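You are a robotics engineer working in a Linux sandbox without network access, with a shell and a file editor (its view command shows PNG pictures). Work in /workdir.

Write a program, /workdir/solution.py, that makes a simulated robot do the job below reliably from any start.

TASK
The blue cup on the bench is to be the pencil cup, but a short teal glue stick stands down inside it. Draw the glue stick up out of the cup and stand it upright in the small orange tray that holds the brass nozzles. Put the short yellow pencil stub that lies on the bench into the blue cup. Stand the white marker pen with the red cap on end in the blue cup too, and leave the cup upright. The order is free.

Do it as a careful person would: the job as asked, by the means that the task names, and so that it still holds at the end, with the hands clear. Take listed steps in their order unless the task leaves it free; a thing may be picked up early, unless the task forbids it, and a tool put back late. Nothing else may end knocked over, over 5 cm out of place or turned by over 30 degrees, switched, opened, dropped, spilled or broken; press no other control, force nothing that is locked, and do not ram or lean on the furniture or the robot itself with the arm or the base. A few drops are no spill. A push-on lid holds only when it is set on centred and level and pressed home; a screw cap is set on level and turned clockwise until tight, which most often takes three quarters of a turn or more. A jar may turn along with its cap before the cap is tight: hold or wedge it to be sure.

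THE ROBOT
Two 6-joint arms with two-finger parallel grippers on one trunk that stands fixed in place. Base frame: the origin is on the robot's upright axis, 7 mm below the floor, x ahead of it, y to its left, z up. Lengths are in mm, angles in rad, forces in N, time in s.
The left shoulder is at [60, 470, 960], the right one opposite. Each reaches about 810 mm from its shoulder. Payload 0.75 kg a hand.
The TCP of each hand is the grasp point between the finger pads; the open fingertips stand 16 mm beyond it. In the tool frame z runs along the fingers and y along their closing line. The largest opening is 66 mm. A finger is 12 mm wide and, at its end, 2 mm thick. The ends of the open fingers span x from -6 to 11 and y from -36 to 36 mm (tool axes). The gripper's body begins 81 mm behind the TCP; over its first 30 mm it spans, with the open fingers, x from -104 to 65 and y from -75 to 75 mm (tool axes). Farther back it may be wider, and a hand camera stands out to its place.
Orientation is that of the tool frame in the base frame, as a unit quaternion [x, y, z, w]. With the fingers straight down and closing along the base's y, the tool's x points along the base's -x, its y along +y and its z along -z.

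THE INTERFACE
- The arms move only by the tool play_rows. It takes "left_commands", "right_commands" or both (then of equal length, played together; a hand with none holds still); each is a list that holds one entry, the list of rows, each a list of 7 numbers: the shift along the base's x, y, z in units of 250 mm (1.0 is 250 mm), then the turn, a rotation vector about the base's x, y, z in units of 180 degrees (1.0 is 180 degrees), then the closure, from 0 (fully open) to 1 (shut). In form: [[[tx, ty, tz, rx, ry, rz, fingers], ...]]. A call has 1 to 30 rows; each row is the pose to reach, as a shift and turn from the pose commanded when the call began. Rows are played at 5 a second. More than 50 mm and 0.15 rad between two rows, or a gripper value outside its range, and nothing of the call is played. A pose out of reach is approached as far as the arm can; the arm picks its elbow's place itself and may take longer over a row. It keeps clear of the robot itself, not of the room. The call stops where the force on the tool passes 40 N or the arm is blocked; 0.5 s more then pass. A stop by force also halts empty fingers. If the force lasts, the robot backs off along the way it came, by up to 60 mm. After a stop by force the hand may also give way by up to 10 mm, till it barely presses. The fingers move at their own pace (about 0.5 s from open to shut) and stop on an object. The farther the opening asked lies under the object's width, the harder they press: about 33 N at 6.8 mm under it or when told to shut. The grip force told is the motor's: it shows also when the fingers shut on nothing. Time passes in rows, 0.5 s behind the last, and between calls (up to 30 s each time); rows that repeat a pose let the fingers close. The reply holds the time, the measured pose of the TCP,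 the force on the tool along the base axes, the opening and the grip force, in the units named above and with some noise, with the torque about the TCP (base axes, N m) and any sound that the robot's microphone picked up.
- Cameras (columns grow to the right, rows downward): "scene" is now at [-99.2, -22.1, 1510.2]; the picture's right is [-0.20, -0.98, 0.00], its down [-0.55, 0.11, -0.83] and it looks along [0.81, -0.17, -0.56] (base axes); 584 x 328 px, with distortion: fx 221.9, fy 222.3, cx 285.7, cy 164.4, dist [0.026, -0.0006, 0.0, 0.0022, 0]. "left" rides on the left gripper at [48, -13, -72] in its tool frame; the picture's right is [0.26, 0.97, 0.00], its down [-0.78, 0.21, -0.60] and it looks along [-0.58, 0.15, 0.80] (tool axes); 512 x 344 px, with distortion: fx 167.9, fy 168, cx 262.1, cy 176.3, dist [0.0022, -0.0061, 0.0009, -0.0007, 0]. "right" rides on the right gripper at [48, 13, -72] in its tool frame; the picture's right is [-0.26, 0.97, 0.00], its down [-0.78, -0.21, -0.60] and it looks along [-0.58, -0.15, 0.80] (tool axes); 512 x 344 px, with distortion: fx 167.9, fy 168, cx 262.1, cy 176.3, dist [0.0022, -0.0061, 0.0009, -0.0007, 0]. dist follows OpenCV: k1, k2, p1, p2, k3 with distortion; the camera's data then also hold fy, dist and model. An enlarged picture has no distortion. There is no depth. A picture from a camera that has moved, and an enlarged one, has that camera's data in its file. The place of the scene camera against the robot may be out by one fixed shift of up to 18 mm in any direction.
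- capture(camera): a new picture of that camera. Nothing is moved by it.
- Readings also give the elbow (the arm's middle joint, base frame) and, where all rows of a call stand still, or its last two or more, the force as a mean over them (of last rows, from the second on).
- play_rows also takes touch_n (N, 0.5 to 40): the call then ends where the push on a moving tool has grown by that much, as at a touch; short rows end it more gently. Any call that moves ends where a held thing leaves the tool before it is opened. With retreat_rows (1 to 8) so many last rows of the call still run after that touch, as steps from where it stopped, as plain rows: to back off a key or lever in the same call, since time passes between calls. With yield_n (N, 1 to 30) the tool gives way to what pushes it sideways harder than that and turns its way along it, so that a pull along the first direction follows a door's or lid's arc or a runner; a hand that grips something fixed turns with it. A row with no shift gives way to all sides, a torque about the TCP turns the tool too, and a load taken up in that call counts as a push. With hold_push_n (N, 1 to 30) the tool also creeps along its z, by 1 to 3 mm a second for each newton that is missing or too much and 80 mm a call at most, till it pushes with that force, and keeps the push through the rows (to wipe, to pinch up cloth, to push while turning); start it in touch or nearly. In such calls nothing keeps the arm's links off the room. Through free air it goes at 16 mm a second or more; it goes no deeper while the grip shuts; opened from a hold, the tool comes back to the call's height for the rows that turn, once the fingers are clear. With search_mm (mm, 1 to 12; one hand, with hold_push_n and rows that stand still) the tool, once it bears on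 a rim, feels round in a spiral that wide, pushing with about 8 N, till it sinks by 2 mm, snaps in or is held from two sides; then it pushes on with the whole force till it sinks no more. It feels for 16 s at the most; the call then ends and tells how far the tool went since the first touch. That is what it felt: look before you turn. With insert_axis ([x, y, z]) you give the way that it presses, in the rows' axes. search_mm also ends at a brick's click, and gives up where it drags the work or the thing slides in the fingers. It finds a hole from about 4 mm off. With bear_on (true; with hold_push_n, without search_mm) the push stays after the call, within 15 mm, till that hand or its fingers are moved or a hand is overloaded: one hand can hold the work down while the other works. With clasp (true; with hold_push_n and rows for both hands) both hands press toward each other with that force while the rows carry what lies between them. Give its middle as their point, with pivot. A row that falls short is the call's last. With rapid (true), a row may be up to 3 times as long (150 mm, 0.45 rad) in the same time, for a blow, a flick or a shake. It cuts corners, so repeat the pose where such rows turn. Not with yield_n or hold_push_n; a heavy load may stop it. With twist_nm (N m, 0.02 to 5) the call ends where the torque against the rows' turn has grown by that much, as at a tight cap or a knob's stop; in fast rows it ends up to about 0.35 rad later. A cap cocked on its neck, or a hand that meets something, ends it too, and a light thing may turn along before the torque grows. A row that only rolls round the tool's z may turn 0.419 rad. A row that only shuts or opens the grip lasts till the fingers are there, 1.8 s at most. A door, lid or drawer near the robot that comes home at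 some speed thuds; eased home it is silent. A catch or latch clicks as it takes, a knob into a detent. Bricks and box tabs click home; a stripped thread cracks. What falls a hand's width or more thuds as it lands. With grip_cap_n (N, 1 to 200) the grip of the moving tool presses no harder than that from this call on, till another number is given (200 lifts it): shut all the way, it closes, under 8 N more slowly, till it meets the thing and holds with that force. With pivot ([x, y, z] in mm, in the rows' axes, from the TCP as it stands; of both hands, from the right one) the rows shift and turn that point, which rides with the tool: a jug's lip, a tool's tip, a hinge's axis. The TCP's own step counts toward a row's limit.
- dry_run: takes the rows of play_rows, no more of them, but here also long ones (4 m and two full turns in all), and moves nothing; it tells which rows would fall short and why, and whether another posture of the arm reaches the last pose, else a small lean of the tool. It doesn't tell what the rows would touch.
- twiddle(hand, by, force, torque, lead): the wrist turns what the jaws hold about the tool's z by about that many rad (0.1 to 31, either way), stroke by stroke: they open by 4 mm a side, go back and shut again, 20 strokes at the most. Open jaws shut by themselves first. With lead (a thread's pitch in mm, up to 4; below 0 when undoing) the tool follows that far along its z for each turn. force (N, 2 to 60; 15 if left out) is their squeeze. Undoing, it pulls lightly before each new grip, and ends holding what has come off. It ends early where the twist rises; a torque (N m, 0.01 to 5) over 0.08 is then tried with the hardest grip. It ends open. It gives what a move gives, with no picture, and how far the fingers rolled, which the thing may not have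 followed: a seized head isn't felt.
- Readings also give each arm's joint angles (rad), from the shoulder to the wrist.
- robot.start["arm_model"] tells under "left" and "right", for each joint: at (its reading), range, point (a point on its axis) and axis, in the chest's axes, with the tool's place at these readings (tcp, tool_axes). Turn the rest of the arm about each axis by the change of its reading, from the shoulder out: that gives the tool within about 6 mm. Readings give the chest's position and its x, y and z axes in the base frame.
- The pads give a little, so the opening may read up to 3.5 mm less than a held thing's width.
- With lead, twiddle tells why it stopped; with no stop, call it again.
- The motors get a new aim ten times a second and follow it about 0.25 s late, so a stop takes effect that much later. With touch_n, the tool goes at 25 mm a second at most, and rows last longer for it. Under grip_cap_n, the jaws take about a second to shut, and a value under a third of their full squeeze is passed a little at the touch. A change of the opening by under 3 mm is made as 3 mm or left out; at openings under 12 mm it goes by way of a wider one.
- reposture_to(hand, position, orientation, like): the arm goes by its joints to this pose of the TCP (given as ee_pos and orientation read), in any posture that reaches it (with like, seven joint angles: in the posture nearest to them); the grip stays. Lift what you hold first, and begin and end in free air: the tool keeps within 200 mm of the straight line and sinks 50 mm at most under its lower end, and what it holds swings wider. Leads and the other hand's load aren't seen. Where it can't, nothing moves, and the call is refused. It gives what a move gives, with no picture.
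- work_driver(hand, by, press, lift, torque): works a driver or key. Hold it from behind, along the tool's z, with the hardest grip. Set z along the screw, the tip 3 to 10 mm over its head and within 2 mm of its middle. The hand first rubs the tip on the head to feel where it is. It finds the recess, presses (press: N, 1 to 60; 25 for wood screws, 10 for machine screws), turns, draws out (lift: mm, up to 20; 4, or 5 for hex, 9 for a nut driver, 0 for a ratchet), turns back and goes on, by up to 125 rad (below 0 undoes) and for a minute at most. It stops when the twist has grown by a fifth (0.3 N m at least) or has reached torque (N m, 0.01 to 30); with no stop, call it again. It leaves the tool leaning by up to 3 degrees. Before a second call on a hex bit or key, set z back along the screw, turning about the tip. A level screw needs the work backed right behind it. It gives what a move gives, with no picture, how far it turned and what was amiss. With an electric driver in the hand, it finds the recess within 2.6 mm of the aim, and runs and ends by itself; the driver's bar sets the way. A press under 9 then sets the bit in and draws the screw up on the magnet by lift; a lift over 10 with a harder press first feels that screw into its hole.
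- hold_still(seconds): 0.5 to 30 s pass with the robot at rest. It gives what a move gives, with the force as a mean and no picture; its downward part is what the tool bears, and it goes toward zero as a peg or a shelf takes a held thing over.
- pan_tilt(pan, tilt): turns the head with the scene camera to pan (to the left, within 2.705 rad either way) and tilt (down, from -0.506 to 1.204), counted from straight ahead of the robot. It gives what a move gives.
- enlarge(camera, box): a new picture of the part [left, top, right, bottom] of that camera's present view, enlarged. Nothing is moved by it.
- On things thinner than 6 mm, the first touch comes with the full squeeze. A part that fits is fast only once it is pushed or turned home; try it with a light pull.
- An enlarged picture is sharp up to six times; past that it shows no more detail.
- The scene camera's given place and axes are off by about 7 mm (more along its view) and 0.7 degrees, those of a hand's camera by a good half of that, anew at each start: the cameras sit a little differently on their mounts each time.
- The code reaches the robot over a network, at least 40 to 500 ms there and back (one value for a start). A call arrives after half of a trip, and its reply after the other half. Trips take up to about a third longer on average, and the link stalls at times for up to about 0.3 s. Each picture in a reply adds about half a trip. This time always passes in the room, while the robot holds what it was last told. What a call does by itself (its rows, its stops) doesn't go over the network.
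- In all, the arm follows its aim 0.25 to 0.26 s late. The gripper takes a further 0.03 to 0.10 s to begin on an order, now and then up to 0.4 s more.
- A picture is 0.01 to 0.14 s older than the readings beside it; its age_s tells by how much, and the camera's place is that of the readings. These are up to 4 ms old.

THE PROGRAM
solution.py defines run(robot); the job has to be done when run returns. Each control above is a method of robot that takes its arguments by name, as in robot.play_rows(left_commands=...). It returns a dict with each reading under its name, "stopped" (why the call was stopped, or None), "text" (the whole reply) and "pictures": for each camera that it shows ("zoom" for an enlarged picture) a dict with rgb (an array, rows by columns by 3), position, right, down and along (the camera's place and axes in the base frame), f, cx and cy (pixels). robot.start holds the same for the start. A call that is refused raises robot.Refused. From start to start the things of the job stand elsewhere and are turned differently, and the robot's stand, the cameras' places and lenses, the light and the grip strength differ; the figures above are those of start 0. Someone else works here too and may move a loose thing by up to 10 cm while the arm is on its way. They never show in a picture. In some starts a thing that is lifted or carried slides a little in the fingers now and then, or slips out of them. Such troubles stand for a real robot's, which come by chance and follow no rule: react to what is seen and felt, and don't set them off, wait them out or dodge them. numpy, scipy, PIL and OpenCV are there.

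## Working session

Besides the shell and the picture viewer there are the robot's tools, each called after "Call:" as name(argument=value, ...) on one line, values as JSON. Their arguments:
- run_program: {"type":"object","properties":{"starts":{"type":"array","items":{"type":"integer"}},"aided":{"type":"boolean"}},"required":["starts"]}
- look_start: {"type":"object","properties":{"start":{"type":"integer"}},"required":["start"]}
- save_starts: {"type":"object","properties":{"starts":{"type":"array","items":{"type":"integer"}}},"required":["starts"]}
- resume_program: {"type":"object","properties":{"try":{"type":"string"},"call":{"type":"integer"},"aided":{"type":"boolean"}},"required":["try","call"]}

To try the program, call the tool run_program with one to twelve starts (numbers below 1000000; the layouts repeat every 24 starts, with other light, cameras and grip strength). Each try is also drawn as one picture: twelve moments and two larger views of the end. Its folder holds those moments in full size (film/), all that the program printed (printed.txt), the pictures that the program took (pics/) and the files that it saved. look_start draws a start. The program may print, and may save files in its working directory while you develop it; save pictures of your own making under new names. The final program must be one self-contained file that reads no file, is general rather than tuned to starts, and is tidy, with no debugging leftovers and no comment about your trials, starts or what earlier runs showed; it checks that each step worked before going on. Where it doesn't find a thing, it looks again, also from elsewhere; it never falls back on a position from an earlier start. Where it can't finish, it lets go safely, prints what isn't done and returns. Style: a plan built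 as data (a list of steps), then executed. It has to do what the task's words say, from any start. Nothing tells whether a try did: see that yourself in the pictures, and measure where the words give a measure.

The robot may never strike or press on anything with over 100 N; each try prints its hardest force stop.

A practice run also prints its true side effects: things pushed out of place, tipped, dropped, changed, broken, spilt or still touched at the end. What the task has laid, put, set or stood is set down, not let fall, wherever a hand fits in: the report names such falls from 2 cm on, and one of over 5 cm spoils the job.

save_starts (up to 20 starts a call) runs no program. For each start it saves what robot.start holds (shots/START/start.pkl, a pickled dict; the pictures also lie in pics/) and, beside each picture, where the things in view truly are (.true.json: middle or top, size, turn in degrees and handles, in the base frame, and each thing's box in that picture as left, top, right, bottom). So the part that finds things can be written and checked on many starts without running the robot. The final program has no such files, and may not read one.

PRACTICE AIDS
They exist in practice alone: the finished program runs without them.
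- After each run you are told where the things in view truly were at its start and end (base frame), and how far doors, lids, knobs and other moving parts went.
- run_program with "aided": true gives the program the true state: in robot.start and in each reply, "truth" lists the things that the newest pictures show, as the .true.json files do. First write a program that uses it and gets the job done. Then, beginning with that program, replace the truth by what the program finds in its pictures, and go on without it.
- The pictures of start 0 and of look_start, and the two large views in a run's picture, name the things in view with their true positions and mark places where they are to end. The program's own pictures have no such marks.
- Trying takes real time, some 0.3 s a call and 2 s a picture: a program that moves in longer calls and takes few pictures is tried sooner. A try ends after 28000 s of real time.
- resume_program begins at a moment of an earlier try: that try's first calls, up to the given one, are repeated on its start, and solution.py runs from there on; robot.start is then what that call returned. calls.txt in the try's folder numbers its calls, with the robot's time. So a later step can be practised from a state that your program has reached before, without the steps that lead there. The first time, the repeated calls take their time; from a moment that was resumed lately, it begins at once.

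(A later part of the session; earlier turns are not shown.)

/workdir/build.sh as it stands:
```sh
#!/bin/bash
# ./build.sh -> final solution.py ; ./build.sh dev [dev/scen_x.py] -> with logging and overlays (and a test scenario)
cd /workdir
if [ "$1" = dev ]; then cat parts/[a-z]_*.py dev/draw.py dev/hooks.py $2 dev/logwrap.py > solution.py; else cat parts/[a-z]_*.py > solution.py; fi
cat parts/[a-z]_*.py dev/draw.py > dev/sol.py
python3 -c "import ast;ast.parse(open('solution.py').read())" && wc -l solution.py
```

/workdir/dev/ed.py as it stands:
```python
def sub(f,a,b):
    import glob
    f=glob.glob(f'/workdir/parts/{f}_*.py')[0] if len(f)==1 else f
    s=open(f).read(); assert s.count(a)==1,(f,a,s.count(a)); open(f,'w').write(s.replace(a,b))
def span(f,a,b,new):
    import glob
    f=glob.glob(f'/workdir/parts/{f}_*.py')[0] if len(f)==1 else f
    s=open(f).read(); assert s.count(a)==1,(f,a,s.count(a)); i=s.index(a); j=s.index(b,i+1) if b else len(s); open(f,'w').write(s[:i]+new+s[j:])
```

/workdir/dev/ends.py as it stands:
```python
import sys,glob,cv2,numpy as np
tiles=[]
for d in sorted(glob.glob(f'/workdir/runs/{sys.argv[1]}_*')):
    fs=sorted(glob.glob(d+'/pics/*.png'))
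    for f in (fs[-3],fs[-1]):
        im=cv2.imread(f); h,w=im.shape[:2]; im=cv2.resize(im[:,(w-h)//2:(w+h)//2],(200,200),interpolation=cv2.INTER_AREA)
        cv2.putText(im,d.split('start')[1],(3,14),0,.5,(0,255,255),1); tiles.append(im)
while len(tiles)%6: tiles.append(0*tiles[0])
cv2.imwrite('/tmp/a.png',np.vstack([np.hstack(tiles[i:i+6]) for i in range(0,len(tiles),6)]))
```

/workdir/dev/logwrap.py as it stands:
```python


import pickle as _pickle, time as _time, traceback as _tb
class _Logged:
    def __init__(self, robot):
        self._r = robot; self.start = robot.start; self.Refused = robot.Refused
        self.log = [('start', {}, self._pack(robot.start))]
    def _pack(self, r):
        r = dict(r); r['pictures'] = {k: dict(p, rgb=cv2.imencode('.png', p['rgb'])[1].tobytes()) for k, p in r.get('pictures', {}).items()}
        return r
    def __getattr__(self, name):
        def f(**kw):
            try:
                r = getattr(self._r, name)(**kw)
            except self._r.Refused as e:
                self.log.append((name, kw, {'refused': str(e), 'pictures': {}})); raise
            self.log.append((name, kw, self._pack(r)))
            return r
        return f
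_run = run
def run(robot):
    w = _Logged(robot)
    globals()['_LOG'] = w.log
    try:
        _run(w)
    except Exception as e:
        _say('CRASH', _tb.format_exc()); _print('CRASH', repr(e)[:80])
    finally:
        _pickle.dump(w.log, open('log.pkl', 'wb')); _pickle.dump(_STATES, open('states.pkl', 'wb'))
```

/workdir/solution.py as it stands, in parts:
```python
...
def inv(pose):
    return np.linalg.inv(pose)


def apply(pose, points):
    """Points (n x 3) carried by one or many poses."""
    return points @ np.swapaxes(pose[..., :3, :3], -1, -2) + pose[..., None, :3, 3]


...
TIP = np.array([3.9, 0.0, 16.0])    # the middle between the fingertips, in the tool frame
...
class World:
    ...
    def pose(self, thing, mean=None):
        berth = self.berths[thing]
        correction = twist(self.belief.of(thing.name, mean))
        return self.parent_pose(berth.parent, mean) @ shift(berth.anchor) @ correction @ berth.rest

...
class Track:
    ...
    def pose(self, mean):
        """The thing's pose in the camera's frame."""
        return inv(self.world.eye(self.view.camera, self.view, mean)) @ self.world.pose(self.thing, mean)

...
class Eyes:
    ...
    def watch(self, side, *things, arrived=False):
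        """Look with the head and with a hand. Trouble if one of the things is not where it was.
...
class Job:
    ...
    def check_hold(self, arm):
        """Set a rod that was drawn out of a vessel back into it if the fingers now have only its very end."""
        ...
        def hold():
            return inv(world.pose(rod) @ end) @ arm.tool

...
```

Call:
run_program(starts=[336,341,346,351,356], aided=true)

```text
start 336: the program ran to its end; ended at 147 s after 102 calls; force stops 0; side effects: none; picture: runs/048_start336/film.png
truly, at the start (base frame, mm): glue stick middle [531.0, 19.0, 925.0], turned -132.0 degrees; screw tray top [539.0, 292.0, 870.0], turned 125.0 degrees; carpenter pencil middle [502.0, 121.0, 871.0], turned -121.0 degrees; printed cup middle [531.0, 19.0, 905.0], turned -132.0 degrees; marker pen middle [629.0, -151.0, 876.0], turned 36.0 degrees; screw tray middle [539.0, 292.0, 880.0], turned 125.0 degrees; ball bearing middle [627.0, 108.0, 871.0], turned -132.0 degrees
truly, at the end (base frame, mm): glue stick middle [541.0, 261.0, 920.0], turned -153.0 degrees; screw tray top [539.0, 292.0, 870.0], turned 125.0 degrees; carpenter pencil middle [502.0, 121.0, 871.0], turned -121.0 degrees; printed cup middle [531.0, 19.0, 905.0], turned -132.0 degrees; marker pen middle [629.0, -151.0, 876.0], turned 36.0 degrees; brass nozzle middle [538.0, 307.0, 875.0], turned 115.0 degrees; screw tray middle [539.0, 292.0, 880.0], turned 125.0 degrees; brass nozzle middle [553.0, 286.0, 875.0], turned 115.0 degrees
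truly, parts that move: press ram slides from 0 (shut) to 62 (open) mm: -0 at the start, -0 to -0 on the way, -0 at the end; press lever turns from 0 (shut) to 110 (open) degrees: -0 at the start, -0 to -0 on the way, -0 at the end
56 glu: the glue stick slid in the fingers

start 341: the program ran to its end; ended at 130 s after 107 calls; force stops 0; side effects: none; picture: runs/048_start341/film.png
truly, at the start (base frame, mm): glue stick middle [551.0, 20.0, 919.0], turned -95.0 degrees; screw tray top [407.0, 248.0, 864.0], turned -78.0 degrees; carpenter pencil middle [385.0, 143.0, 865.0], turned -10.0 degrees; printed cup middle [551.0, 20.0, 899.0], turned -95.0 degrees; marker pen middle [638.0, -82.0, 870.0], turned -33.0 degrees; brass nozzle middle [403.0, 234.0, 869.0], turned -88.0 degrees; brass nozzle middle [398.0, 259.0, 869.0], turned -88.0 degrees; screw tray middle [407.0, 248.0, 874.0], turned -78.0 degrees; press ram middle [468.0, 429.0, 1024.0], slid to -0.0 (shut 0.0, open 62.0); press lever middle [509.0, 468.0, 1121.0], turned to -0.0 degrees (shut 0.0, open 110.0); sanding block middle [547.0, 302.0, 876.0], turned -95.0 degrees; ball bearing middle [573.0, 149.0, 865.0], turned -95.0 degrees; printed wheel middle [589.0, 217.0, 867.0], turned -95.0 degrees; ball bearing middle [613.0, 145.0, 865.0], turned -95.0 degrees; cleaning cloth middle [295.0, 295.0, 727.0], its own corners [[300.0, 408.0, 648.0], [281.0, 181.0, 656.0], [294.0, 188.0, 656.0], [306.0, 415.0, 663.0]], 9% lying open
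truly, at the end (base frame, mm): glue stick middle [418.0, 277.0, 914.0], turned 56.0 degrees; screw tray top [408.0, 248.0, 864.0], turned -78.0 degrees; carpenter pencil middle [385.0, 143.0, 865.0], turned -10.0 degrees; printed cup middle [551.0, 20.0, 899.0], turned -95.0 degrees; marker pen middle [638.0, -82.0, 870.0], turned -33.0 degrees; press ram middle [468.0, 429.0, 1024.0], slid to -0.0 (shut 0.0, open 62.0); press lever middle [509.0, 468.0, 1121.0], turned to -0.0 degrees (shut 0.0, open 110.0); brass nozzle middle [398.0, 259.0, 869.0], turned -88.0 degrees; screw tray middle [408.0, 248.0, 874.0], turned -78.0 degrees; brass nozzle middle [403.0, 234.0, 869.0], turned -88.0 degrees; sanding block middle [547.0, 302.0, 876.0], turned -95.0 degrees; cleaning cloth middle [295.0, 295.0, 727.0], its own corners [[300.0, 408.0, 648.0], [281.0, 181.0, 656.0], [294.0, 188.0, 656.0], [306.0, 415.0, 663.0]], 9% lying open; steel cup middle [637.0, 414.0, 891.0], turned -95.0 degrees
truly, parts that move: press ram slides from 0 (shut) to 62 (open) mm: -0 at the start, -0 to -0 on the way, -0 at the end; press lever turns from 0 (shut) to 110 (open) degrees: -0 at the start, -0 to -0 on the way, -0 at the end
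59 glu: the glue stick slid in the fingers

start 346: the program ran to its end; ended at 116 s after 99 calls; force stops 0; side effects: none; picture: runs/048_start346/film.png
truly, at the start (base frame, mm): glue stick middle [519.0, -11.0, 917.0], turned -136.0 degrees; screw tray top [579.0, 253.0, 862.0], turned 65.0 degrees; carpenter pencil middle [445.0, 42.0, 863.0], turned -143.0 degrees; printed cup middle [519.0, -11.0, 897.0], turned -136.0 degrees; marker pen middle [620.0, -133.0, 869.0], turned 42.0 degrees; screw tray middle [579.0, 253.0, 872.0], turned 65.0 degrees; ball bearing middle [620.0, 72.0, 863.0], turned -136.0 degrees
truly, at the end (base frame, mm): glue stick middle [555.0, 236.0, 912.0], turned -145.0 degrees; screw tray top [579.0, 253.0, 862.0], turned 65.0 degrees; carpenter pencil middle [445.0, 42.0, 863.0], turned -143.0 degrees; printed cup middle [519.0, -11.0, 897.0], turned -136.0 degrees; marker pen middle [620.0, -133.0, 869.0], turned 42.0 degrees; screw tray middle [579.0, 253.0, 872.0], turned 65.0 degrees
truly, parts that move: press ram slides from 0 (shut) to 62 (open) mm: -0 at the start, -0 to -0 on the way, -0 at the end; press lever turns from 0 (shut) to 110 (open) degrees: -0 at the start, -0 to -0 on the way, -0 at the end
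54 glu: the glue stick slid in the fingers

start 351: the program ran to its end; ended at 117 s after 101 calls; force stops 0; side effects: none; picture: runs/048_start351/film.png
truly, at the start (base frame, mm): glue stick middle [526.0, -39.0, 924.0], turned -137.0 degrees; screw tray top [452.0, 63.0, 870.0], turned 40.0 degrees; carpenter pencil middle [389.0, 5.0, 870.0], turned 67.0 degrees; printed cup middle [526.0, -39.0, 904.0], turned -137.0 degrees; marker pen middle [578.0, -291.0, 876.0], turned 98.0 degrees; brass nozzle middle [447.0, 50.0, 875.0], turned 30.0 degrees; screw tray middle [452.0, 63.0, 879.0], turned 40.0 degrees; ball bearing middle [627.0, 43.0, 870.0], turned -137.0 degrees
truly, at the end (base frame, mm): glue stick middle [423.0, 62.0, 919.0], turned -122.0 degrees; screw tray top [452.0, 64.0, 870.0], turned 40.0 degrees; carpenter pencil middle [389.0, 5.0, 870.0], turned 67.0 degrees; printed cup middle [526.0, -39.0, 904.0], turned -137.0 degrees; marker pen middle [578.0, -291.0, 876.0], turned 98.0 degrees
truly, parts that move: press ram slides from 0 (shut) to 62 (open) mm: -0 at the start, -0 to -0 on the way, -0 at the end
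55 glu: the glue stick slid in the fingers

start 356: the program ran to its end; ended at 98 s after 97 calls; force stops 0; side effects: none; picture: runs/048_start356/film.png
truly, at the start (base frame, mm): glue stick middle [374.0, -382.0, 923.0], turned 178.0 degrees; screw tray top [475.0, -262.0, 869.0], turned 164.0 degrees; carpenter pencil middle [321.0, -207.0, 869.0], turned 21.0 degrees; printed cup middle [374.0, -382.0, 903.0], turned 178.0 degrees; marker pen middle [310.0, -494.0, 875.0], turned 144.0 degrees; screw tray middle [475.0, -262.0, 878.0], turned 164.0 degrees; ball bearing middle [504.0, -396.0, 869.0], turned 178.0 degrees; ball bearing middle [503.0, -436.0, 869.0], turned 178.0 degrees
truly, at the end (base frame, mm): glue stick middle [497.0, -287.0, 918.0], turned -170.0 degrees; screw tray top [475.0, -262.0, 869.0], turned 164.0 degrees; carpenter pencil middle [321.0, -207.0, 869.0], turned 21.0 degrees; printed cup middle [374.0, -382.0, 903.0], turned 178.0 degrees; marker pen middle [310.0, -494.0, 875.0], turned 144.0 degrees; ball bearing middle [503.0, -436.0, 869.0], turned 178.0 degrees; ball bearing middle [504.0, -396.0, 869.0], turned 178.0 degrees; hex driver middle [498.0, -536.0, 872.0], turned 178.0 degrees; screw tray middle [475.0, -262.0, 878.0], turned 164.0 degrees; brass nozzle middle [465.0, -252.0, 874.0], turned 154.0 degrees; brass nozzle middle [489.0, -259.0, 874.0], turned 154.0 degrees; printed wheel middle [573.0, -408.0, 872.0], turned 178.0 degrees
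truly, parts that move: press ram slides from 0 (shut) to 62 (open) mm: -0 at the start, -0 to -0 on the way, -0 at the end; press lever turns from 0 (shut) to 110 (open) degrees: -0 at the start, -0 to -0 on the way, -0 at the end
52 glu: the glue stick slid in the fingers
```

```bash
cd /workdir && ./build.sh; grep -h -A7 FAKE runs/048_*/dbg.txt | sed 's/  */ /g' | cut -c1-120
```

```text
1722 solution.py
[43] FAKE 17.0
[44] line left [ 530.7 15.7 1078.5] miss [ 0.7 0.4 -2.2]
[45] obs scene strain 0 cup 0.43/0.81 glu 0.25/0.87 bench 870.3
[46] obs left strain 1 cup 0.15/1.00 glu 0.85/1.00 bench 870.4
[47] travel left [ 530.6 16.1 1061.6] [0.8, 0.6, 0.88, -0.18, 0.92, 0.27]
[48] line left [532. 13.2 989.3] miss [ 1.1 -0.7 3.3]
[49] line left [531.3 13.2 981.1] miss [ 0.4 -0.7 3. ]
[50] line left [531.3 13.1 981.2] miss [ 0.4 -0.9 6.2]
--
[46] FAKE 17.0
[47] line left [ 553.6 21.8 1072.4] miss [ 0.4 2.4 -3.2]
[48] obs scene strain 0 cup 0.52/0.87 glu 0.45/0.85 bench 867.8
[49] obs left strain 1 cup 0.12/1.00 glu 0.77/0.96 bench 866.3
[50] travel left [ 552.7 18.4 1063.4] [0.63, 0.62, 0.92, 0.52, 0.84, -0.67]
[51] line left [554.6 15.1 982.6] miss [-0.7 -1.3 1.7]
[52] line left [555.2 17.1 974.5] miss [-0.1 0.7 1.6]
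[53] line left [555.8 16.4 974.3] miss [0.6 0. 4.4]
--
[42] FAKE 24.0
[43] line left [ 522.1 -1.3 1083. ] miss [-0.1 0.3 -0.2]
[44] obs scene strain 0 tra 0.13/1.00 cup 0.47/0.86 glu 0.23/0.93 bench 865.3
[45] obs left strain 23 cup 0.12/1.00 glu 0.88/0.96 bench 863.6
[46] travel left [ 525.2 -4.5 1065.8] [0.88, 0.62, 0.87, -0.33, 0.89, 0.43]
[47] line left [527.7 -9. 982.1] miss [ 0.3 -1.2 -2.2]
[48] line left [526.9 -8.2 981.7] miss [-0.4 -0.4 5.4]
[49] line left [526.4 -7.8 981.6] miss [-0.5 0.4 0.9]
--
[42] FAKE 17.0
[43] line right [ 518.2 -36.1 1083.5] miss [-1.9 1. -0.7]
[44] obs scene strain 0 cup 0.45/0.78 glu 0.38/0.91 bench 872.5
[45] obs right strain 1 tra 0.13/1.00 cup 0.22/1.00 glu 0.87/1.00 bench 871.9
[46] travel right [ 519.1 -35.7 1066.2] [0.74, 0.53, 0.93, 0.06, 0.96, -0.05]
[47] line right [520.4 -38.2 991.3] miss [ 0.8 -0.9 1.1]
[48] line right [520.3 -37.7 984. ] miss [ 0.7 -0.5 1.8]
[49] line right [521.6 -36.8 984. ] miss [2. 0.4 4.9]
--
[40] FAKE 24.0
[41] line right [ 390.3 -381.5 1090.7] miss [-1.1 -0.9 0.6]
[42] obs scene strain 0 tra 0.30/1.00 cup 0.38/0.83 glu 0.50/0.97 bench 870.0
[43] obs right strain 2 tra 0.95/1.00 cup 0.65/0.97 glu 0.85/0.90 bench 869.6
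[44] travel right [ 391.8 -379.1 1076.4] [0.28, -0.21, 1.79, -0.04, 1.37, 0.14]
[45] line right [ 391.1 -380.4 992.5] miss [ 0.2 -0.4 -2.2]
[46] line right [ 391.4 -380.3 989.4] miss [ 0.5 -0.2 1.4]
[47] line right [ 392.7 -380.4 989.4] miss [ 1.7 -0.3 3.6]
```

```bash
cd /workdir && python3 - <<'E'
import sys; sys.path.insert(0,'dev')
from ed import sub
sub('h','self.check_hold(arm)','self.check_hold(rod, grasp)')
sub('h','''def check_hold(self, arm):
        """Set a rod that was drawn out of a vessel back into it if the fingers now have only its very end."""
        rod = arm.load
        self.eyes.watch(arm.side, rod)
        tips = apply(inv(self.world.pose(rod)) @ arm.tool, TIP[None])[0, 2]
        if min(tips, rod.length - tips) < min(rod.grips) / 2:
''','''def check_hold(self, rod, grasp):
        """Set a rod that was drawn out of a vessel back into it if the fingers have lost most of their hold."""
        self.eyes.watch(grasp.arm.side, rod)
        tips = apply(np.array([grasp.hold, inv(self.world.pose(rod)) @ grasp.arm.tool]), TIP[None])[:, 0, 2]
        planned, remaining = np.minimum(tips, rod.length - tips)
        if remaining < 0.45 * planned:
''')
E
./build.sh && cp solution.py /tmp/final_v5.py && awk 'length>120' solution.py | wc -l; python3 -m pyflakes solution.py 2>&1 | head; diff /tmp/final_v4.py solution.py | grep -c '^[<>]'
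```

```text
1722 solution.py
0
python3.13: No module named pyflakes
27
```

Call:
run_program(starts=[1092,1093,1094,1095,1096,1097,1098,1099,1100,1101,1102,1103])

```text
start 1092: the program ran to its end; ended at 247 s after 185 calls; force stops 0; side effects: none; picture: runs/049_start1092/film.png
truly, at the start (base frame, mm): glue stick middle [532.0, 23.0, 926.0], turned -134.0 degrees; screw tray top [491.0, 115.0, 872.0], turned -133.0 degrees; carpenter pencil middle [426.0, 30.0, 872.0], turned 110.0 degrees; printed cup middle [532.0, 23.0, 906.0], turned -134.0 degrees; marker pen middle [621.0, -118.0, 878.0], turned -139.0 degrees; brass nozzle middle [477.0, 111.0, 877.0], turned -143.0 degrees; brass nozzle middle [494.0, 129.0, 877.0], turned -143.0 degrees; screw tray middle [491.0, 115.0, 881.0], turned -133.0 degrees; ball bearing middle [630.0, 109.0, 872.0], turned -134.0 degrees; ball bearing middle [659.0, 81.0, 872.0], turned -134.0 degrees; printed wheel middle [686.0, 152.0, 875.0], turned -134.0 degrees
truly, at the end (base frame, mm): glue stick middle [521.0, 123.0, 921.0], turned -108.0 degrees; screw tray top [491.0, 115.0, 872.0], turned -133.0 degrees; carpenter pencil middle [545.0, 6.0, 909.0], turned -140.0 degrees; printed cup middle [531.0, 22.0, 906.0], turned -136.0 degrees; marker pen middle [524.0, 31.0, 945.0], turned 117.0 degrees
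truly, parts that move: press ram slides from 0 (shut) to 62 (open) mm: -0 at the start, -0 to -0 on the way, -0 at the end; press lever turns from 0 (shut) to 110 (open) degrees: -0 at the start, -0 to -0 on the way, -0 at the end
put the pencil stub into the cup: the pencil stub is not where it was
stand the glue stick in the tray: done
put the pencil stub into the cup: done
stand the marker pen in the cup: done

start 1093: the program ran to its end; ended at 270 s after 174 calls; force stops 0; side effects: none; picture: runs/049_start1093/film.png
truly, at the start (base frame, mm): glue stick middle [554.0, 6.0, 926.0], turned -94.0 degrees; screw tray top [382.0, 106.0, 871.0], turned 78.0 degrees; carpenter pencil middle [482.0, -8.0, 871.0], turned 15.0 degrees; printed cup middle [554.0, 6.0, 906.0], turned -94.0 degrees; marker pen middle [629.0, -119.0, 877.0], turned 33.0 degrees; screw tray middle [382.0, 106.0, 881.0], turned 78.0 degrees; brass nozzle middle [387.0, 93.0, 876.0], turned 68.0 degrees; brass nozzle middle [392.0, 117.0, 876.0], turned 68.0 degrees; press ram middle [465.0, 414.0, 1031.0], slid to -0.0 (shut 0.0, open 62.0); ball bearing middle [574.0, 135.0, 872.0], turned -94.0 degrees; sanding block middle [546.0, 287.0, 883.0], turned -94.0 degrees; printed wheel middle [589.0, 204.0, 874.0], turned -94.0 degrees; ball bearing middle [614.0, 132.0, 872.0], turned -94.0 degrees; press lever middle [505.0, 454.0, 1128.0], turned to -0.0 degrees (shut 0.0, open 110.0); cleaning cloth middle [294.0, 278.0, 734.0], its own corners [[297.0, 390.0, 655.0], [281.0, 163.0, 662.0], [294.0, 171.0, 663.0], [303.0, 397.0, 670.0]], 9% lying open
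truly, at the end (base frame, mm): glue stick middle [370.0, 134.0, 921.0], turned -4.0 degrees; screw tray top [382.0, 107.0, 871.0], turned 78.0 degrees; carpenter pencil middle [570.0, -7.0, 908.0], turned -133.0 degrees; printed cup middle [554.0, 6.0, 906.0], turned -94.0 degrees; marker pen middle [545.0, 12.0, 945.0], turned 38.0 degrees; press ram middle [465.0, 414.0, 1031.0], slid to -0.0 (shut 0.0, open 62.0); press lever middle [505.0, 454.0, 1128.0], turned to -0.0 degrees (shut 0.0, open 110.0); sanding block middle [546.0, 287.0, 883.0], turned -94.0 degrees; steel cup middle [635.0, 401.0, 898.0], turned -94.0 degrees; cleaning cloth middle [294.0, 278.0, 734.0], its own corners [[297.0, 390.0, 655.0], [281.0, 163.0, 662.0], [294.0, 171.0, 663.0], [303.0, 397.0, 670.0]], 9% lying open; brass nozzle middle [392.0, 117.0, 876.0], turned 68.0 degrees; screw tray middle [382.0, 107.0, 881.0], turned 78.0 degrees; lid middle [704.0, 516.0, 1032.0], turned -4.0 degrees
truly, parts that move: press ram slides from 0 (shut) to 62 (open) mm: -0 at the start, -0 to -0 on the way, -0 at the end; press lever turns from 0 (shut) to 110 (open) degrees: -0 at the start, -0 to -0 on the way, -0 at the end
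stand the glue stick in the tray: done
put the pencil stub into the cup: done
stand the marker pen in the cup: done

start 1094: the program ran to its end; ended at 227 s after 168 calls; force stops 0; side effects: none; picture: runs/049_start1094/film.png
truly, at the start (base frame, mm): glue stick middle [528.0, 44.0, 916.0], turned -130.0 degrees; screw tray top [497.0, 256.0, 862.0], turned 134.0 degrees; carpenter pencil middle [318.0, 101.0, 862.0], turned 174.0 degrees; printed cup middle [528.0, 44.0, 896.0], turned -130.0 degrees; marker pen middle [628.0, -130.0, 868.0], turned 137.0 degrees; screw tray middle [497.0, 256.0, 871.0], turned 134.0 degrees; ball bearing middle [620.0, 137.0, 862.0], turned -130.0 degrees
truly, at the end (base frame, mm): glue stick middle [503.0, 227.0, 911.0], turned -155.0 degrees; screw tray top [497.0, 256.0, 862.0], turned 134.0 degrees; carpenter pencil middle [544.0, 31.0, 898.0], turned 49.0 degrees; printed cup middle [529.0, 44.0, 896.0], turned -130.0 degrees; marker pen middle [521.0, 52.0, 935.0], turned 120.0 degrees; screw tray middle [497.0, 256.0, 871.0], turned 134.0 degrees; brass nozzle middle [511.0, 252.0, 867.0], turned 124.0 degrees; press ram middle [693.0, 428.0, 1021.0], slid to -0.0 (shut 0.0, open 62.0)
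truly, parts that move: press ram slides from 0 (shut) to 62 (open) mm: -0 at the start, -0 to -0 on the way, -0 at the end; press lever turns from 0 (shut) to 110 (open) degrees: -0 at the start, -0 to -0 on the way, -0 at the end
stand the glue stick in the tray: done
put the pencil stub into the cup: done
stand the marker pen in the cup: done

start 1095: the program ran to its end; ended at 236 s after 162 calls; force stops 0; side effects: none; picture: runs/049_start1095/film.png
truly, at the start (base frame, mm): glue stick middle [526.0, -39.0, 924.0], turned -137.0 degrees; screw tray top [452.0, 63.0, 870.0], turned 40.0 degrees; carpenter pencil middle [389.0, 5.0, 870.0], turned 67.0 degrees; printed cup middle [526.0, -39.0, 904.0], turned -137.0 degrees; marker pen middle [578.0, -291.0, 876.0], turned 98.0 degrees; screw tray middle [452.0, 63.0, 879.0], turned 40.0 degrees; ball bearing middle [627.0, 43.0, 870.0], turned -137.0 degrees
truly, at the end (base frame, mm): glue stick middle [442.0, 80.0, 919.0], turned -156.0 degrees; screw tray top [452.0, 63.0, 870.0], turned 40.0 degrees; carpenter pencil middle [541.0, -25.0, 906.0], turned -51.0 degrees; printed cup middle [526.0, -37.0, 904.0], turned -137.0 degrees; marker pen middle [517.0, -47.0, 943.0], turned 7.0 degrees
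truly, parts that move: press ram slides from 0 (shut) to 62 (open) mm: -0 at the start, -0 to -0 on the way, -0 at the end
stand the glue stick in the tray: done
put the pencil stub into the cup: done
stand the marker pen in the cup: done

start 1096: the program ran to its end; ended at 239 s after 179 calls; force stops 0; side effects: none; picture: runs/049_start1096/film.png
truly, at the start (base frame, mm): glue stick middle [511.0, -27.0, 926.0], turned -139.0 degrees; screw tray top [591.0, 225.0, 872.0], turned 38.0 degrees; carpenter pencil middle [350.0, 92.0, 872.0], turned -57.0 degrees; printed cup middle [511.0, -27.0, 906.0], turned -139.0 degrees; marker pen middle [622.0, -249.0, 878.0], turned -24.0 degrees; screw tray middle [591.0, 225.0, 881.0], turned 38.0 degrees; ball bearing middle [616.0, 50.0, 872.0], turned -139.0 degrees
truly, at the end (base frame, mm): glue stick middle [563.0, 222.0, 921.0], turned -69.0 degrees; screw tray top [591.0, 225.0, 872.0], turned 38.0 degrees; carpenter pencil middle [525.0, -13.0, 908.0], turned 138.0 degrees; printed cup middle [512.0, -27.0, 906.0], turned -139.0 degrees; marker pen middle [505.0, -38.0, 945.0], turned 36.0 degrees
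truly, parts that move: press ram slides from 0 (shut) to 62 (open) mm: -0 at the start, -0 to -0 on the way, -0 at the end; press lever turns from 0 (shut) to 110 (open) degrees: -0 at the start, -0 to -0 on the way, -0 at the end
stand the marker pen in the cup: the marker pen is not where it was
stand the glue stick in the tray: done
put the pencil stub into the cup: done
stand the marker pen in the cup: done

start 1097: the program ran to its end; ended at 268 s after 184 calls; force stops 0; side effects: none; picture: runs/049_start1097/film.png
truly, at the start (base frame, mm): glue stick middle [546.0, 5.0, 923.0], turned -130.0 degrees; screw tray top [527.0, 202.0, 868.0], turned 128.0 degrees; carpenter pencil middle [365.0, 86.0, 869.0], turned -19.0 degrees; printed cup middle [546.0, 5.0, 903.0], turned -130.0 degrees; marker pen middle [550.0, -96.0, 874.0], turned -45.0 degrees; screw tray middle [527.0, 202.0, 878.0], turned 128.0 degrees; ball bearing middle [638.0, 97.0, 869.0], turned -130.0 degrees
truly, at the end (base frame, mm): glue stick middle [532.0, 169.0, 918.0], turned -135.0 degrees; screw tray top [527.0, 202.0, 868.0], turned 128.0 degrees; carpenter pencil middle [561.0, -9.0, 905.0], turned -135.0 degrees; printed cup middle [547.0, 4.0, 903.0], turned -130.0 degrees; marker pen middle [532.0, 10.0, 942.0], turned -72.0 degrees; screw tray middle [527.0, 202.0, 878.0], turned 128.0 degrees; brass nozzle middle [541.0, 197.0, 873.0], turned 118.0 degrees
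truly, parts that move: press ram slides from 0 (shut) to 62 (open) mm: -0 at the start, -0 to -0 on the way, -0 at the end; press lever turns from 0 (shut) to 110 (open) degrees: -0 at the start, -0 to -0 on the way, -0 at the end
put the pencil stub into the cup: the pencil stub is not where it was
stand the glue stick in the tray: done
put the pencil stub into the cup: done
stand the marker pen in the cup: done

start 1098: the program ran to its end; ended at 295 s after 196 calls; force stops 0; side effects: none; picture: runs/049_start1098/film.png
truly, at the start (base frame, mm): glue stick middle [536.0, 2.0, 922.0], turned -139.0 degrees; screw tray top [554.0, 244.0, 868.0], turned -104.0 degrees; carpenter pencil middle [336.0, 56.0, 868.0], turned -116.0 degrees; printed cup middle [536.0, 2.0, 903.0], turned -139.0 degrees; marker pen middle [476.0, -113.0, 874.0], turned 172.0 degrees; screw tray middle [554.0, 244.0, 877.0], turned -104.0 degrees
truly, at the end (base frame, mm): glue stick middle [573.0, 238.0, 917.0], turned -172.0 degrees; screw tray top [554.0, 243.0, 868.0], turned -104.0 degrees; carpenter pencil middle [552.0, -17.0, 905.0], turned 36.0 degrees; printed cup middle [539.0, -1.0, 903.0], turned -140.0 degrees; marker pen middle [531.0, 5.0, 942.0], turned 127.0 degrees; brass nozzle middle [549.0, 257.0, 873.0], turned -114.0 degrees; brass nozzle middle [543.0, 233.0, 873.0], turned -114.0 degrees; screw tray middle [554.0, 243.0, 877.0], turned -104.0 degrees
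truly, parts that move: press ram slides from 0 (shut) to 62 (open) mm: -0 at the start, -0 to -0 on the way, -0 at the end; press lever turns from 0 (shut) to 110 (open) degrees: -0 at the start, -0 to -0 on the way, -0 at the end
stand the glue stick in the tray: done
put the pencil stub into the cup: done
stand the marker pen in the cup: done

start 1099: the program ran to its end; ended at 208 s after 162 calls; force stops 0; side effects: none; picture: runs/049_start1099/film.png
truly, at the start (base frame, mm): glue stick middle [526.0, -22.0, 916.0], turned -139.0 degrees; screw tray top [558.0, 219.0, 862.0], turned 63.0 degrees; carpenter pencil middle [433.0, 130.0, 862.0], turned 127.0 degrees; printed cup middle [526.0, -22.0, 896.0], turned -139.0 degrees; marker pen middle [536.0, -159.0, 868.0], turned 38.0 degrees; screw tray middle [558.0, 219.0, 871.0], turned 63.0 degrees; ball bearing middle [631.0, 55.0, 862.0], turned -139.0 degrees
truly, at the end (base frame, mm): glue stick middle [555.0, 248.0, 911.0], turned 155.0 degrees; screw tray top [558.0, 219.0, 862.0], turned 63.0 degrees; carpenter pencil middle [542.0, -8.0, 898.0], turned -50.0 degrees; printed cup middle [528.0, -21.0, 896.0], turned -139.0 degrees; marker pen middle [515.0, -26.0, 935.0], turned 1.0 degrees
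truly, parts that move: press ram slides from 0 (shut) to 62 (open) mm: -0 at the start, -0 to -0 on the way, -0 at the end; press lever turns from 0 (shut) to 110 (open) degrees: -0 at the start, -0 to -0 on the way, -0 at the end
stand the glue stick in the tray: done
put the pencil stub into the cup: done
stand the marker pen in the cup: done

start 1100: the program ran to its end; ended at 176 s after 156 calls; force stops 0; side effects: none; picture: runs/049_start1100/film.png
truly, at the start (base frame, mm): glue stick middle [374.0, -382.0, 923.0], turned 178.0 degrees; screw tray top [475.0, -262.0, 869.0], turned 164.0 degrees; carpenter pencil middle [321.0, -207.0, 869.0], turned 21.0 degrees; printed cup middle [374.0, -382.0, 903.0], turned 178.0 degrees; marker pen middle [310.0, -494.0, 875.0], turned 144.0 degrees; screw tray middle [475.0, -262.0, 878.0], turned 164.0 degrees; ball bearing middle [504.0, -396.0, 869.0], turned 178.0 degrees; ball bearing middle [503.0, -436.0, 869.0], turned 178.0 degrees; printed wheel middle [573.0, -408.0, 872.0], turned 178.0 degrees; hex driver middle [498.0, -536.0, 872.0], turned 178.0 degrees
truly, at the end (base frame, mm): glue stick middle [498.0, -286.0, 918.0], turned -178.0 degrees; screw tray top [475.0, -262.0, 869.0], turned 164.0 degrees; carpenter pencil middle [388.0, -368.0, 905.0], turned -46.0 degrees; printed cup middle [374.0, -382.0, 903.0], turned 178.0 degrees; marker pen middle [367.0, -390.0, 942.0], turned 33.0 degrees; ball bearing middle [503.0, -436.0, 869.0], turned 178.0 degrees; ball bearing middle [504.0, -396.0, 869.0], turned 178.0 degrees; hex driver middle [498.0, -536.0, 872.0], turned 178.0 degrees; screw tray middle [475.0, -262.0, 878.0], turned 164.0 degrees; brass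 nozzle middle [465.0, -252.0, 874.0], turned 154.0 degrees; brass nozzle middle [489.0, -259.0, 874.0], turned 154.0 degrees; printed wheel middle [573.0, -408.0, 872.0], turned 178.0 degrees
truly, parts that move: press ram slides from 0 (shut) to 62 (open) mm: -0 at the start, -0 to -0 on the way, -0 at the end; press lever turns from 0 (shut) to 110 (open) degrees: -0 at the start, -0 to -0 on the way, -0 at the end
stand the glue stick in the tray: done
put the pencil stub into the cup: done
stand the marker pen in the cup: done

start 1101: the program ran to its end; ended at 202 s after 161 calls; force stops 0; side effects: none; picture: runs/049_start1101/film.png
truly, at the start (base frame, mm): glue stick middle [506.0, -25.0, 918.0], turned -132.0 degrees; screw tray top [540.0, 243.0, 864.0], turned -160.0 degrees; carpenter pencil middle [443.0, 26.0, 864.0], turned -60.0 degrees; printed cup middle [506.0, -25.0, 898.0], turned -132.0 degrees; marker pen middle [617.0, -131.0, 870.0], turned 36.0 degrees; screw tray middle [540.0, 243.0, 873.0], turned -160.0 degrees; ball bearing middle [601.0, 64.0, 864.0], turned -132.0 degrees; press ram middle [686.0, 351.0, 1023.0], slid to -0.0 (shut 0.0, open 62.0); ball bearing middle [630.0, 37.0, 864.0], turned -132.0 degrees; printed wheel middle [655.0, 109.0, 867.0], turned -132.0 degrees; sanding block middle [672.0, 202.0, 876.0], turned -132.0 degrees
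truly, at the end (base frame, mm): glue stick middle [574.0, 235.0, 913.0], turned -163.0 degrees; screw tray top [540.0, 243.0, 864.0], turned -160.0 degrees; carpenter pencil middle [521.0, -10.0, 901.0], turned 131.0 degrees; printed cup middle [507.0, -24.0, 898.0], turned -131.0 degrees; marker pen middle [500.0, -31.0, 937.0], turned 4.0 degrees; brass nozzle middle [526.0, 246.0, 869.0], turned -170.0 degrees; screw tray middle [540.0, 243.0, 873.0], turned -160.0 degrees; press ram middle [686.0, 351.0, 1023.0], slid to -0.0 (shut 0.0, open 62.0)
truly, parts that move: press ram slides from 0 (shut) to 62 (open) mm: -0 at the start, -0 to -0 on the way, -0 at the end; press lever turns from 0 (shut) to 110 (open) degrees: -0 at the start, -0 to -0 on the way, -0 at the end
stand the glue stick in the tray: done
put the pencil stub into the cup: done
stand the marker pen in the cup: done

start 1102: the program ran to its end; ended at 325 s after 256 calls; force stops 0; side effects: none; picture: runs/049_start1102/film.png
truly, at the start (base frame, mm): glue stick middle [533.0, -13.0, 911.0], turned -136.0 degrees; screw tray top [570.0, 253.0, 857.0], turned -61.0 degrees; carpenter pencil middle [439.0, 42.0, 857.0], turned -1.0 degrees; printed cup middle [533.0, -13.0, 891.0], turned -136.0 degrees; marker pen middle [527.0, -161.0, 863.0], turned -48.0 degrees; screw tray middle [570.0, 253.0, 866.0], turned -61.0 degrees
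truly, at the end (base frame, mm): glue stick middle [574.0, 284.0, 906.0], turned -56.0 degrees; screw tray top [571.0, 253.0, 857.0], turned -61.0 degrees; carpenter pencil middle [551.0, -28.0, 893.0], turned -135.0 degrees; printed cup middle [535.0, -13.0, 891.0], turned -137.0 degrees; marker pen middle [526.0, -4.0, 930.0], turned -33.0 degrees; screw tray middle [571.0, 253.0, 866.0], turned -61.0 degrees
truly, parts that move: press ram slides from 0 (shut) to 62 (open) mm: -0 at the start, -0 to -0 on the way, -0 at the end; press lever turns from 0 (shut) to 110 (open) degrees: -0 at the start, -0 to -0 on the way, -0 at the end
stand the glue stick in the tray: the glue stick slipped out of the fingers
stand the glue stick in the tray: the glue stick slid in the fingers
stand the marker pen in the cup: the right hand doesn't get to its place
stand the glue stick in the tray: done
put the pencil stub into the cup: done
stand the marker pen in the cup: done

start 1103: the program ran to its end; ended at 311 s after 184 calls; force stops 0; side effects: none; picture: runs/049_start1103/film.png
truly, at the start (base frame, mm): glue stick middle [518.0, 40.0, 917.0], turned -129.0 degrees; screw tray top [494.0, 220.0, 862.0], turned -151.0 degrees; carpenter pencil middle [434.0, -11.0, 862.0], turned -37.0 degrees; printed cup middle [518.0, 40.0, 897.0], turned -129.0 degrees; marker pen middle [496.0, -96.0, 868.0], turned 169.0 degrees; screw tray middle [494.0, 220.0, 872.0], turned -151.0 degrees; ball bearing middle [607.0, 136.0, 863.0], turned -129.0 degrees
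truly, at the end (base frame, mm): glue stick middle [480.0, 190.0, 912.0], turned -144.0 degrees; screw tray top [494.0, 220.0, 862.0], turned -151.0 degrees; carpenter pencil middle [531.0, 66.0, 899.0], turned 153.0 degrees; printed cup middle [520.0, 44.0, 897.0], turned -130.0 degrees; marker pen middle [518.0, 44.0, 936.0], turned 69.0 degrees; brass nozzle middle [480.0, 220.0, 867.0], turned -161.0 degrees; brass nozzle middle [502.0, 232.0, 867.0], turned -161.0 degrees; screw tray middle [494.0, 220.0, 872.0], turned -151.0 degrees; press ram middle [675.0, 428.0, 1022.0], slid to -0.0 (shut 0.0, open 62.0); cleaning cloth middle [457.0, 411.0, 725.0], its own corners [[522.0, 502.0, 646.0], [382.0, 324.0, 653.0], [396.0, 323.0, 654.0], [531.0, 505.0, 661.0]], 9% lying open
truly, parts that move: press ram slides from 0 (shut) to 62 (open) mm: -0 at the start, -0 to -0 on the way, -0 at the end; press lever turns from 0 (shut) to 110 (open) degrees: -0 at the start, -0 to -0 on the way, -0 at the end
stand the glue stick in the tray: done
put the pencil stub into the cup: done
stand the marker pen in the cup: done
```

```bash
cd /workdir && python3 dev/ends.py 049
```

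```text
(no output)
```

View /tmp/a.png

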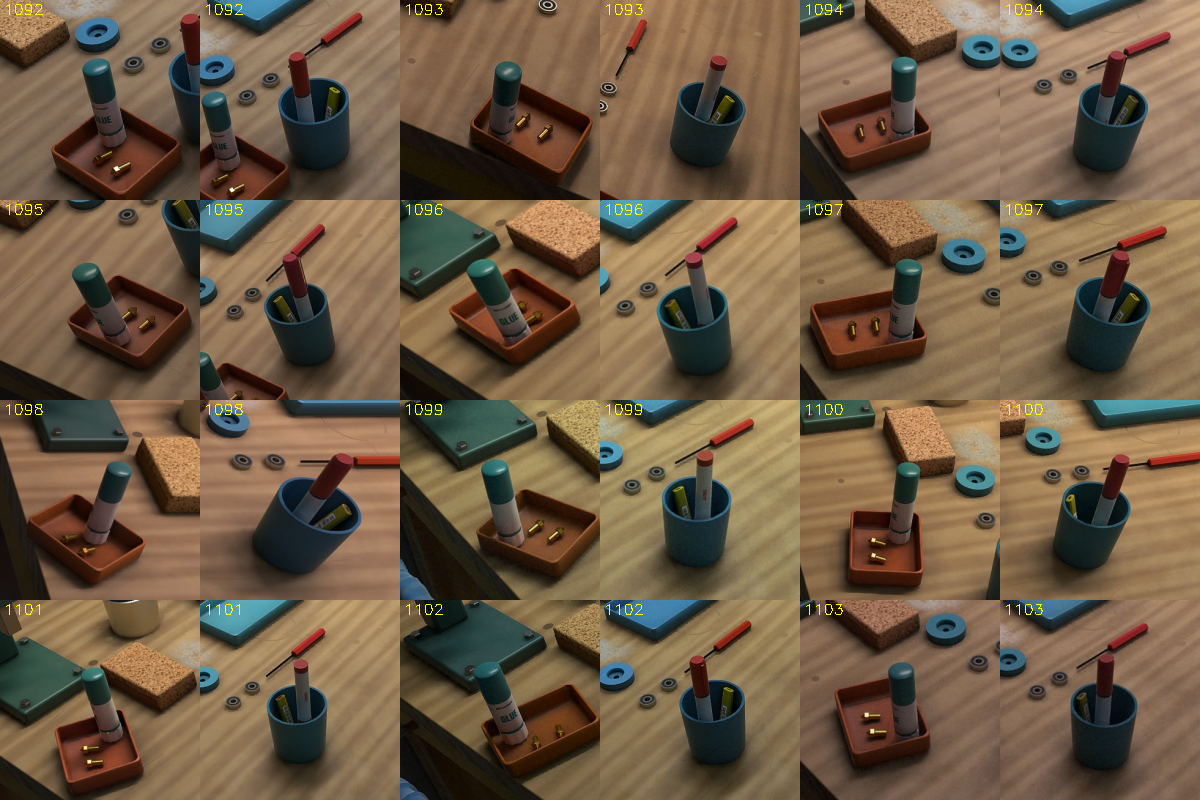

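```bash
cd /workdir && cmp solution.py /tmp/final_v5.py && wc -l solution.py && grep -n -i -E "truth|open\(|pickle|imwrite|debug|TODO" solution.py | head
```

```text
1722 solution.py
1645:    def lay_in_the_open(self, rod, vessel):
1679:                self.lay_in_the_open(rod, vessel)
```

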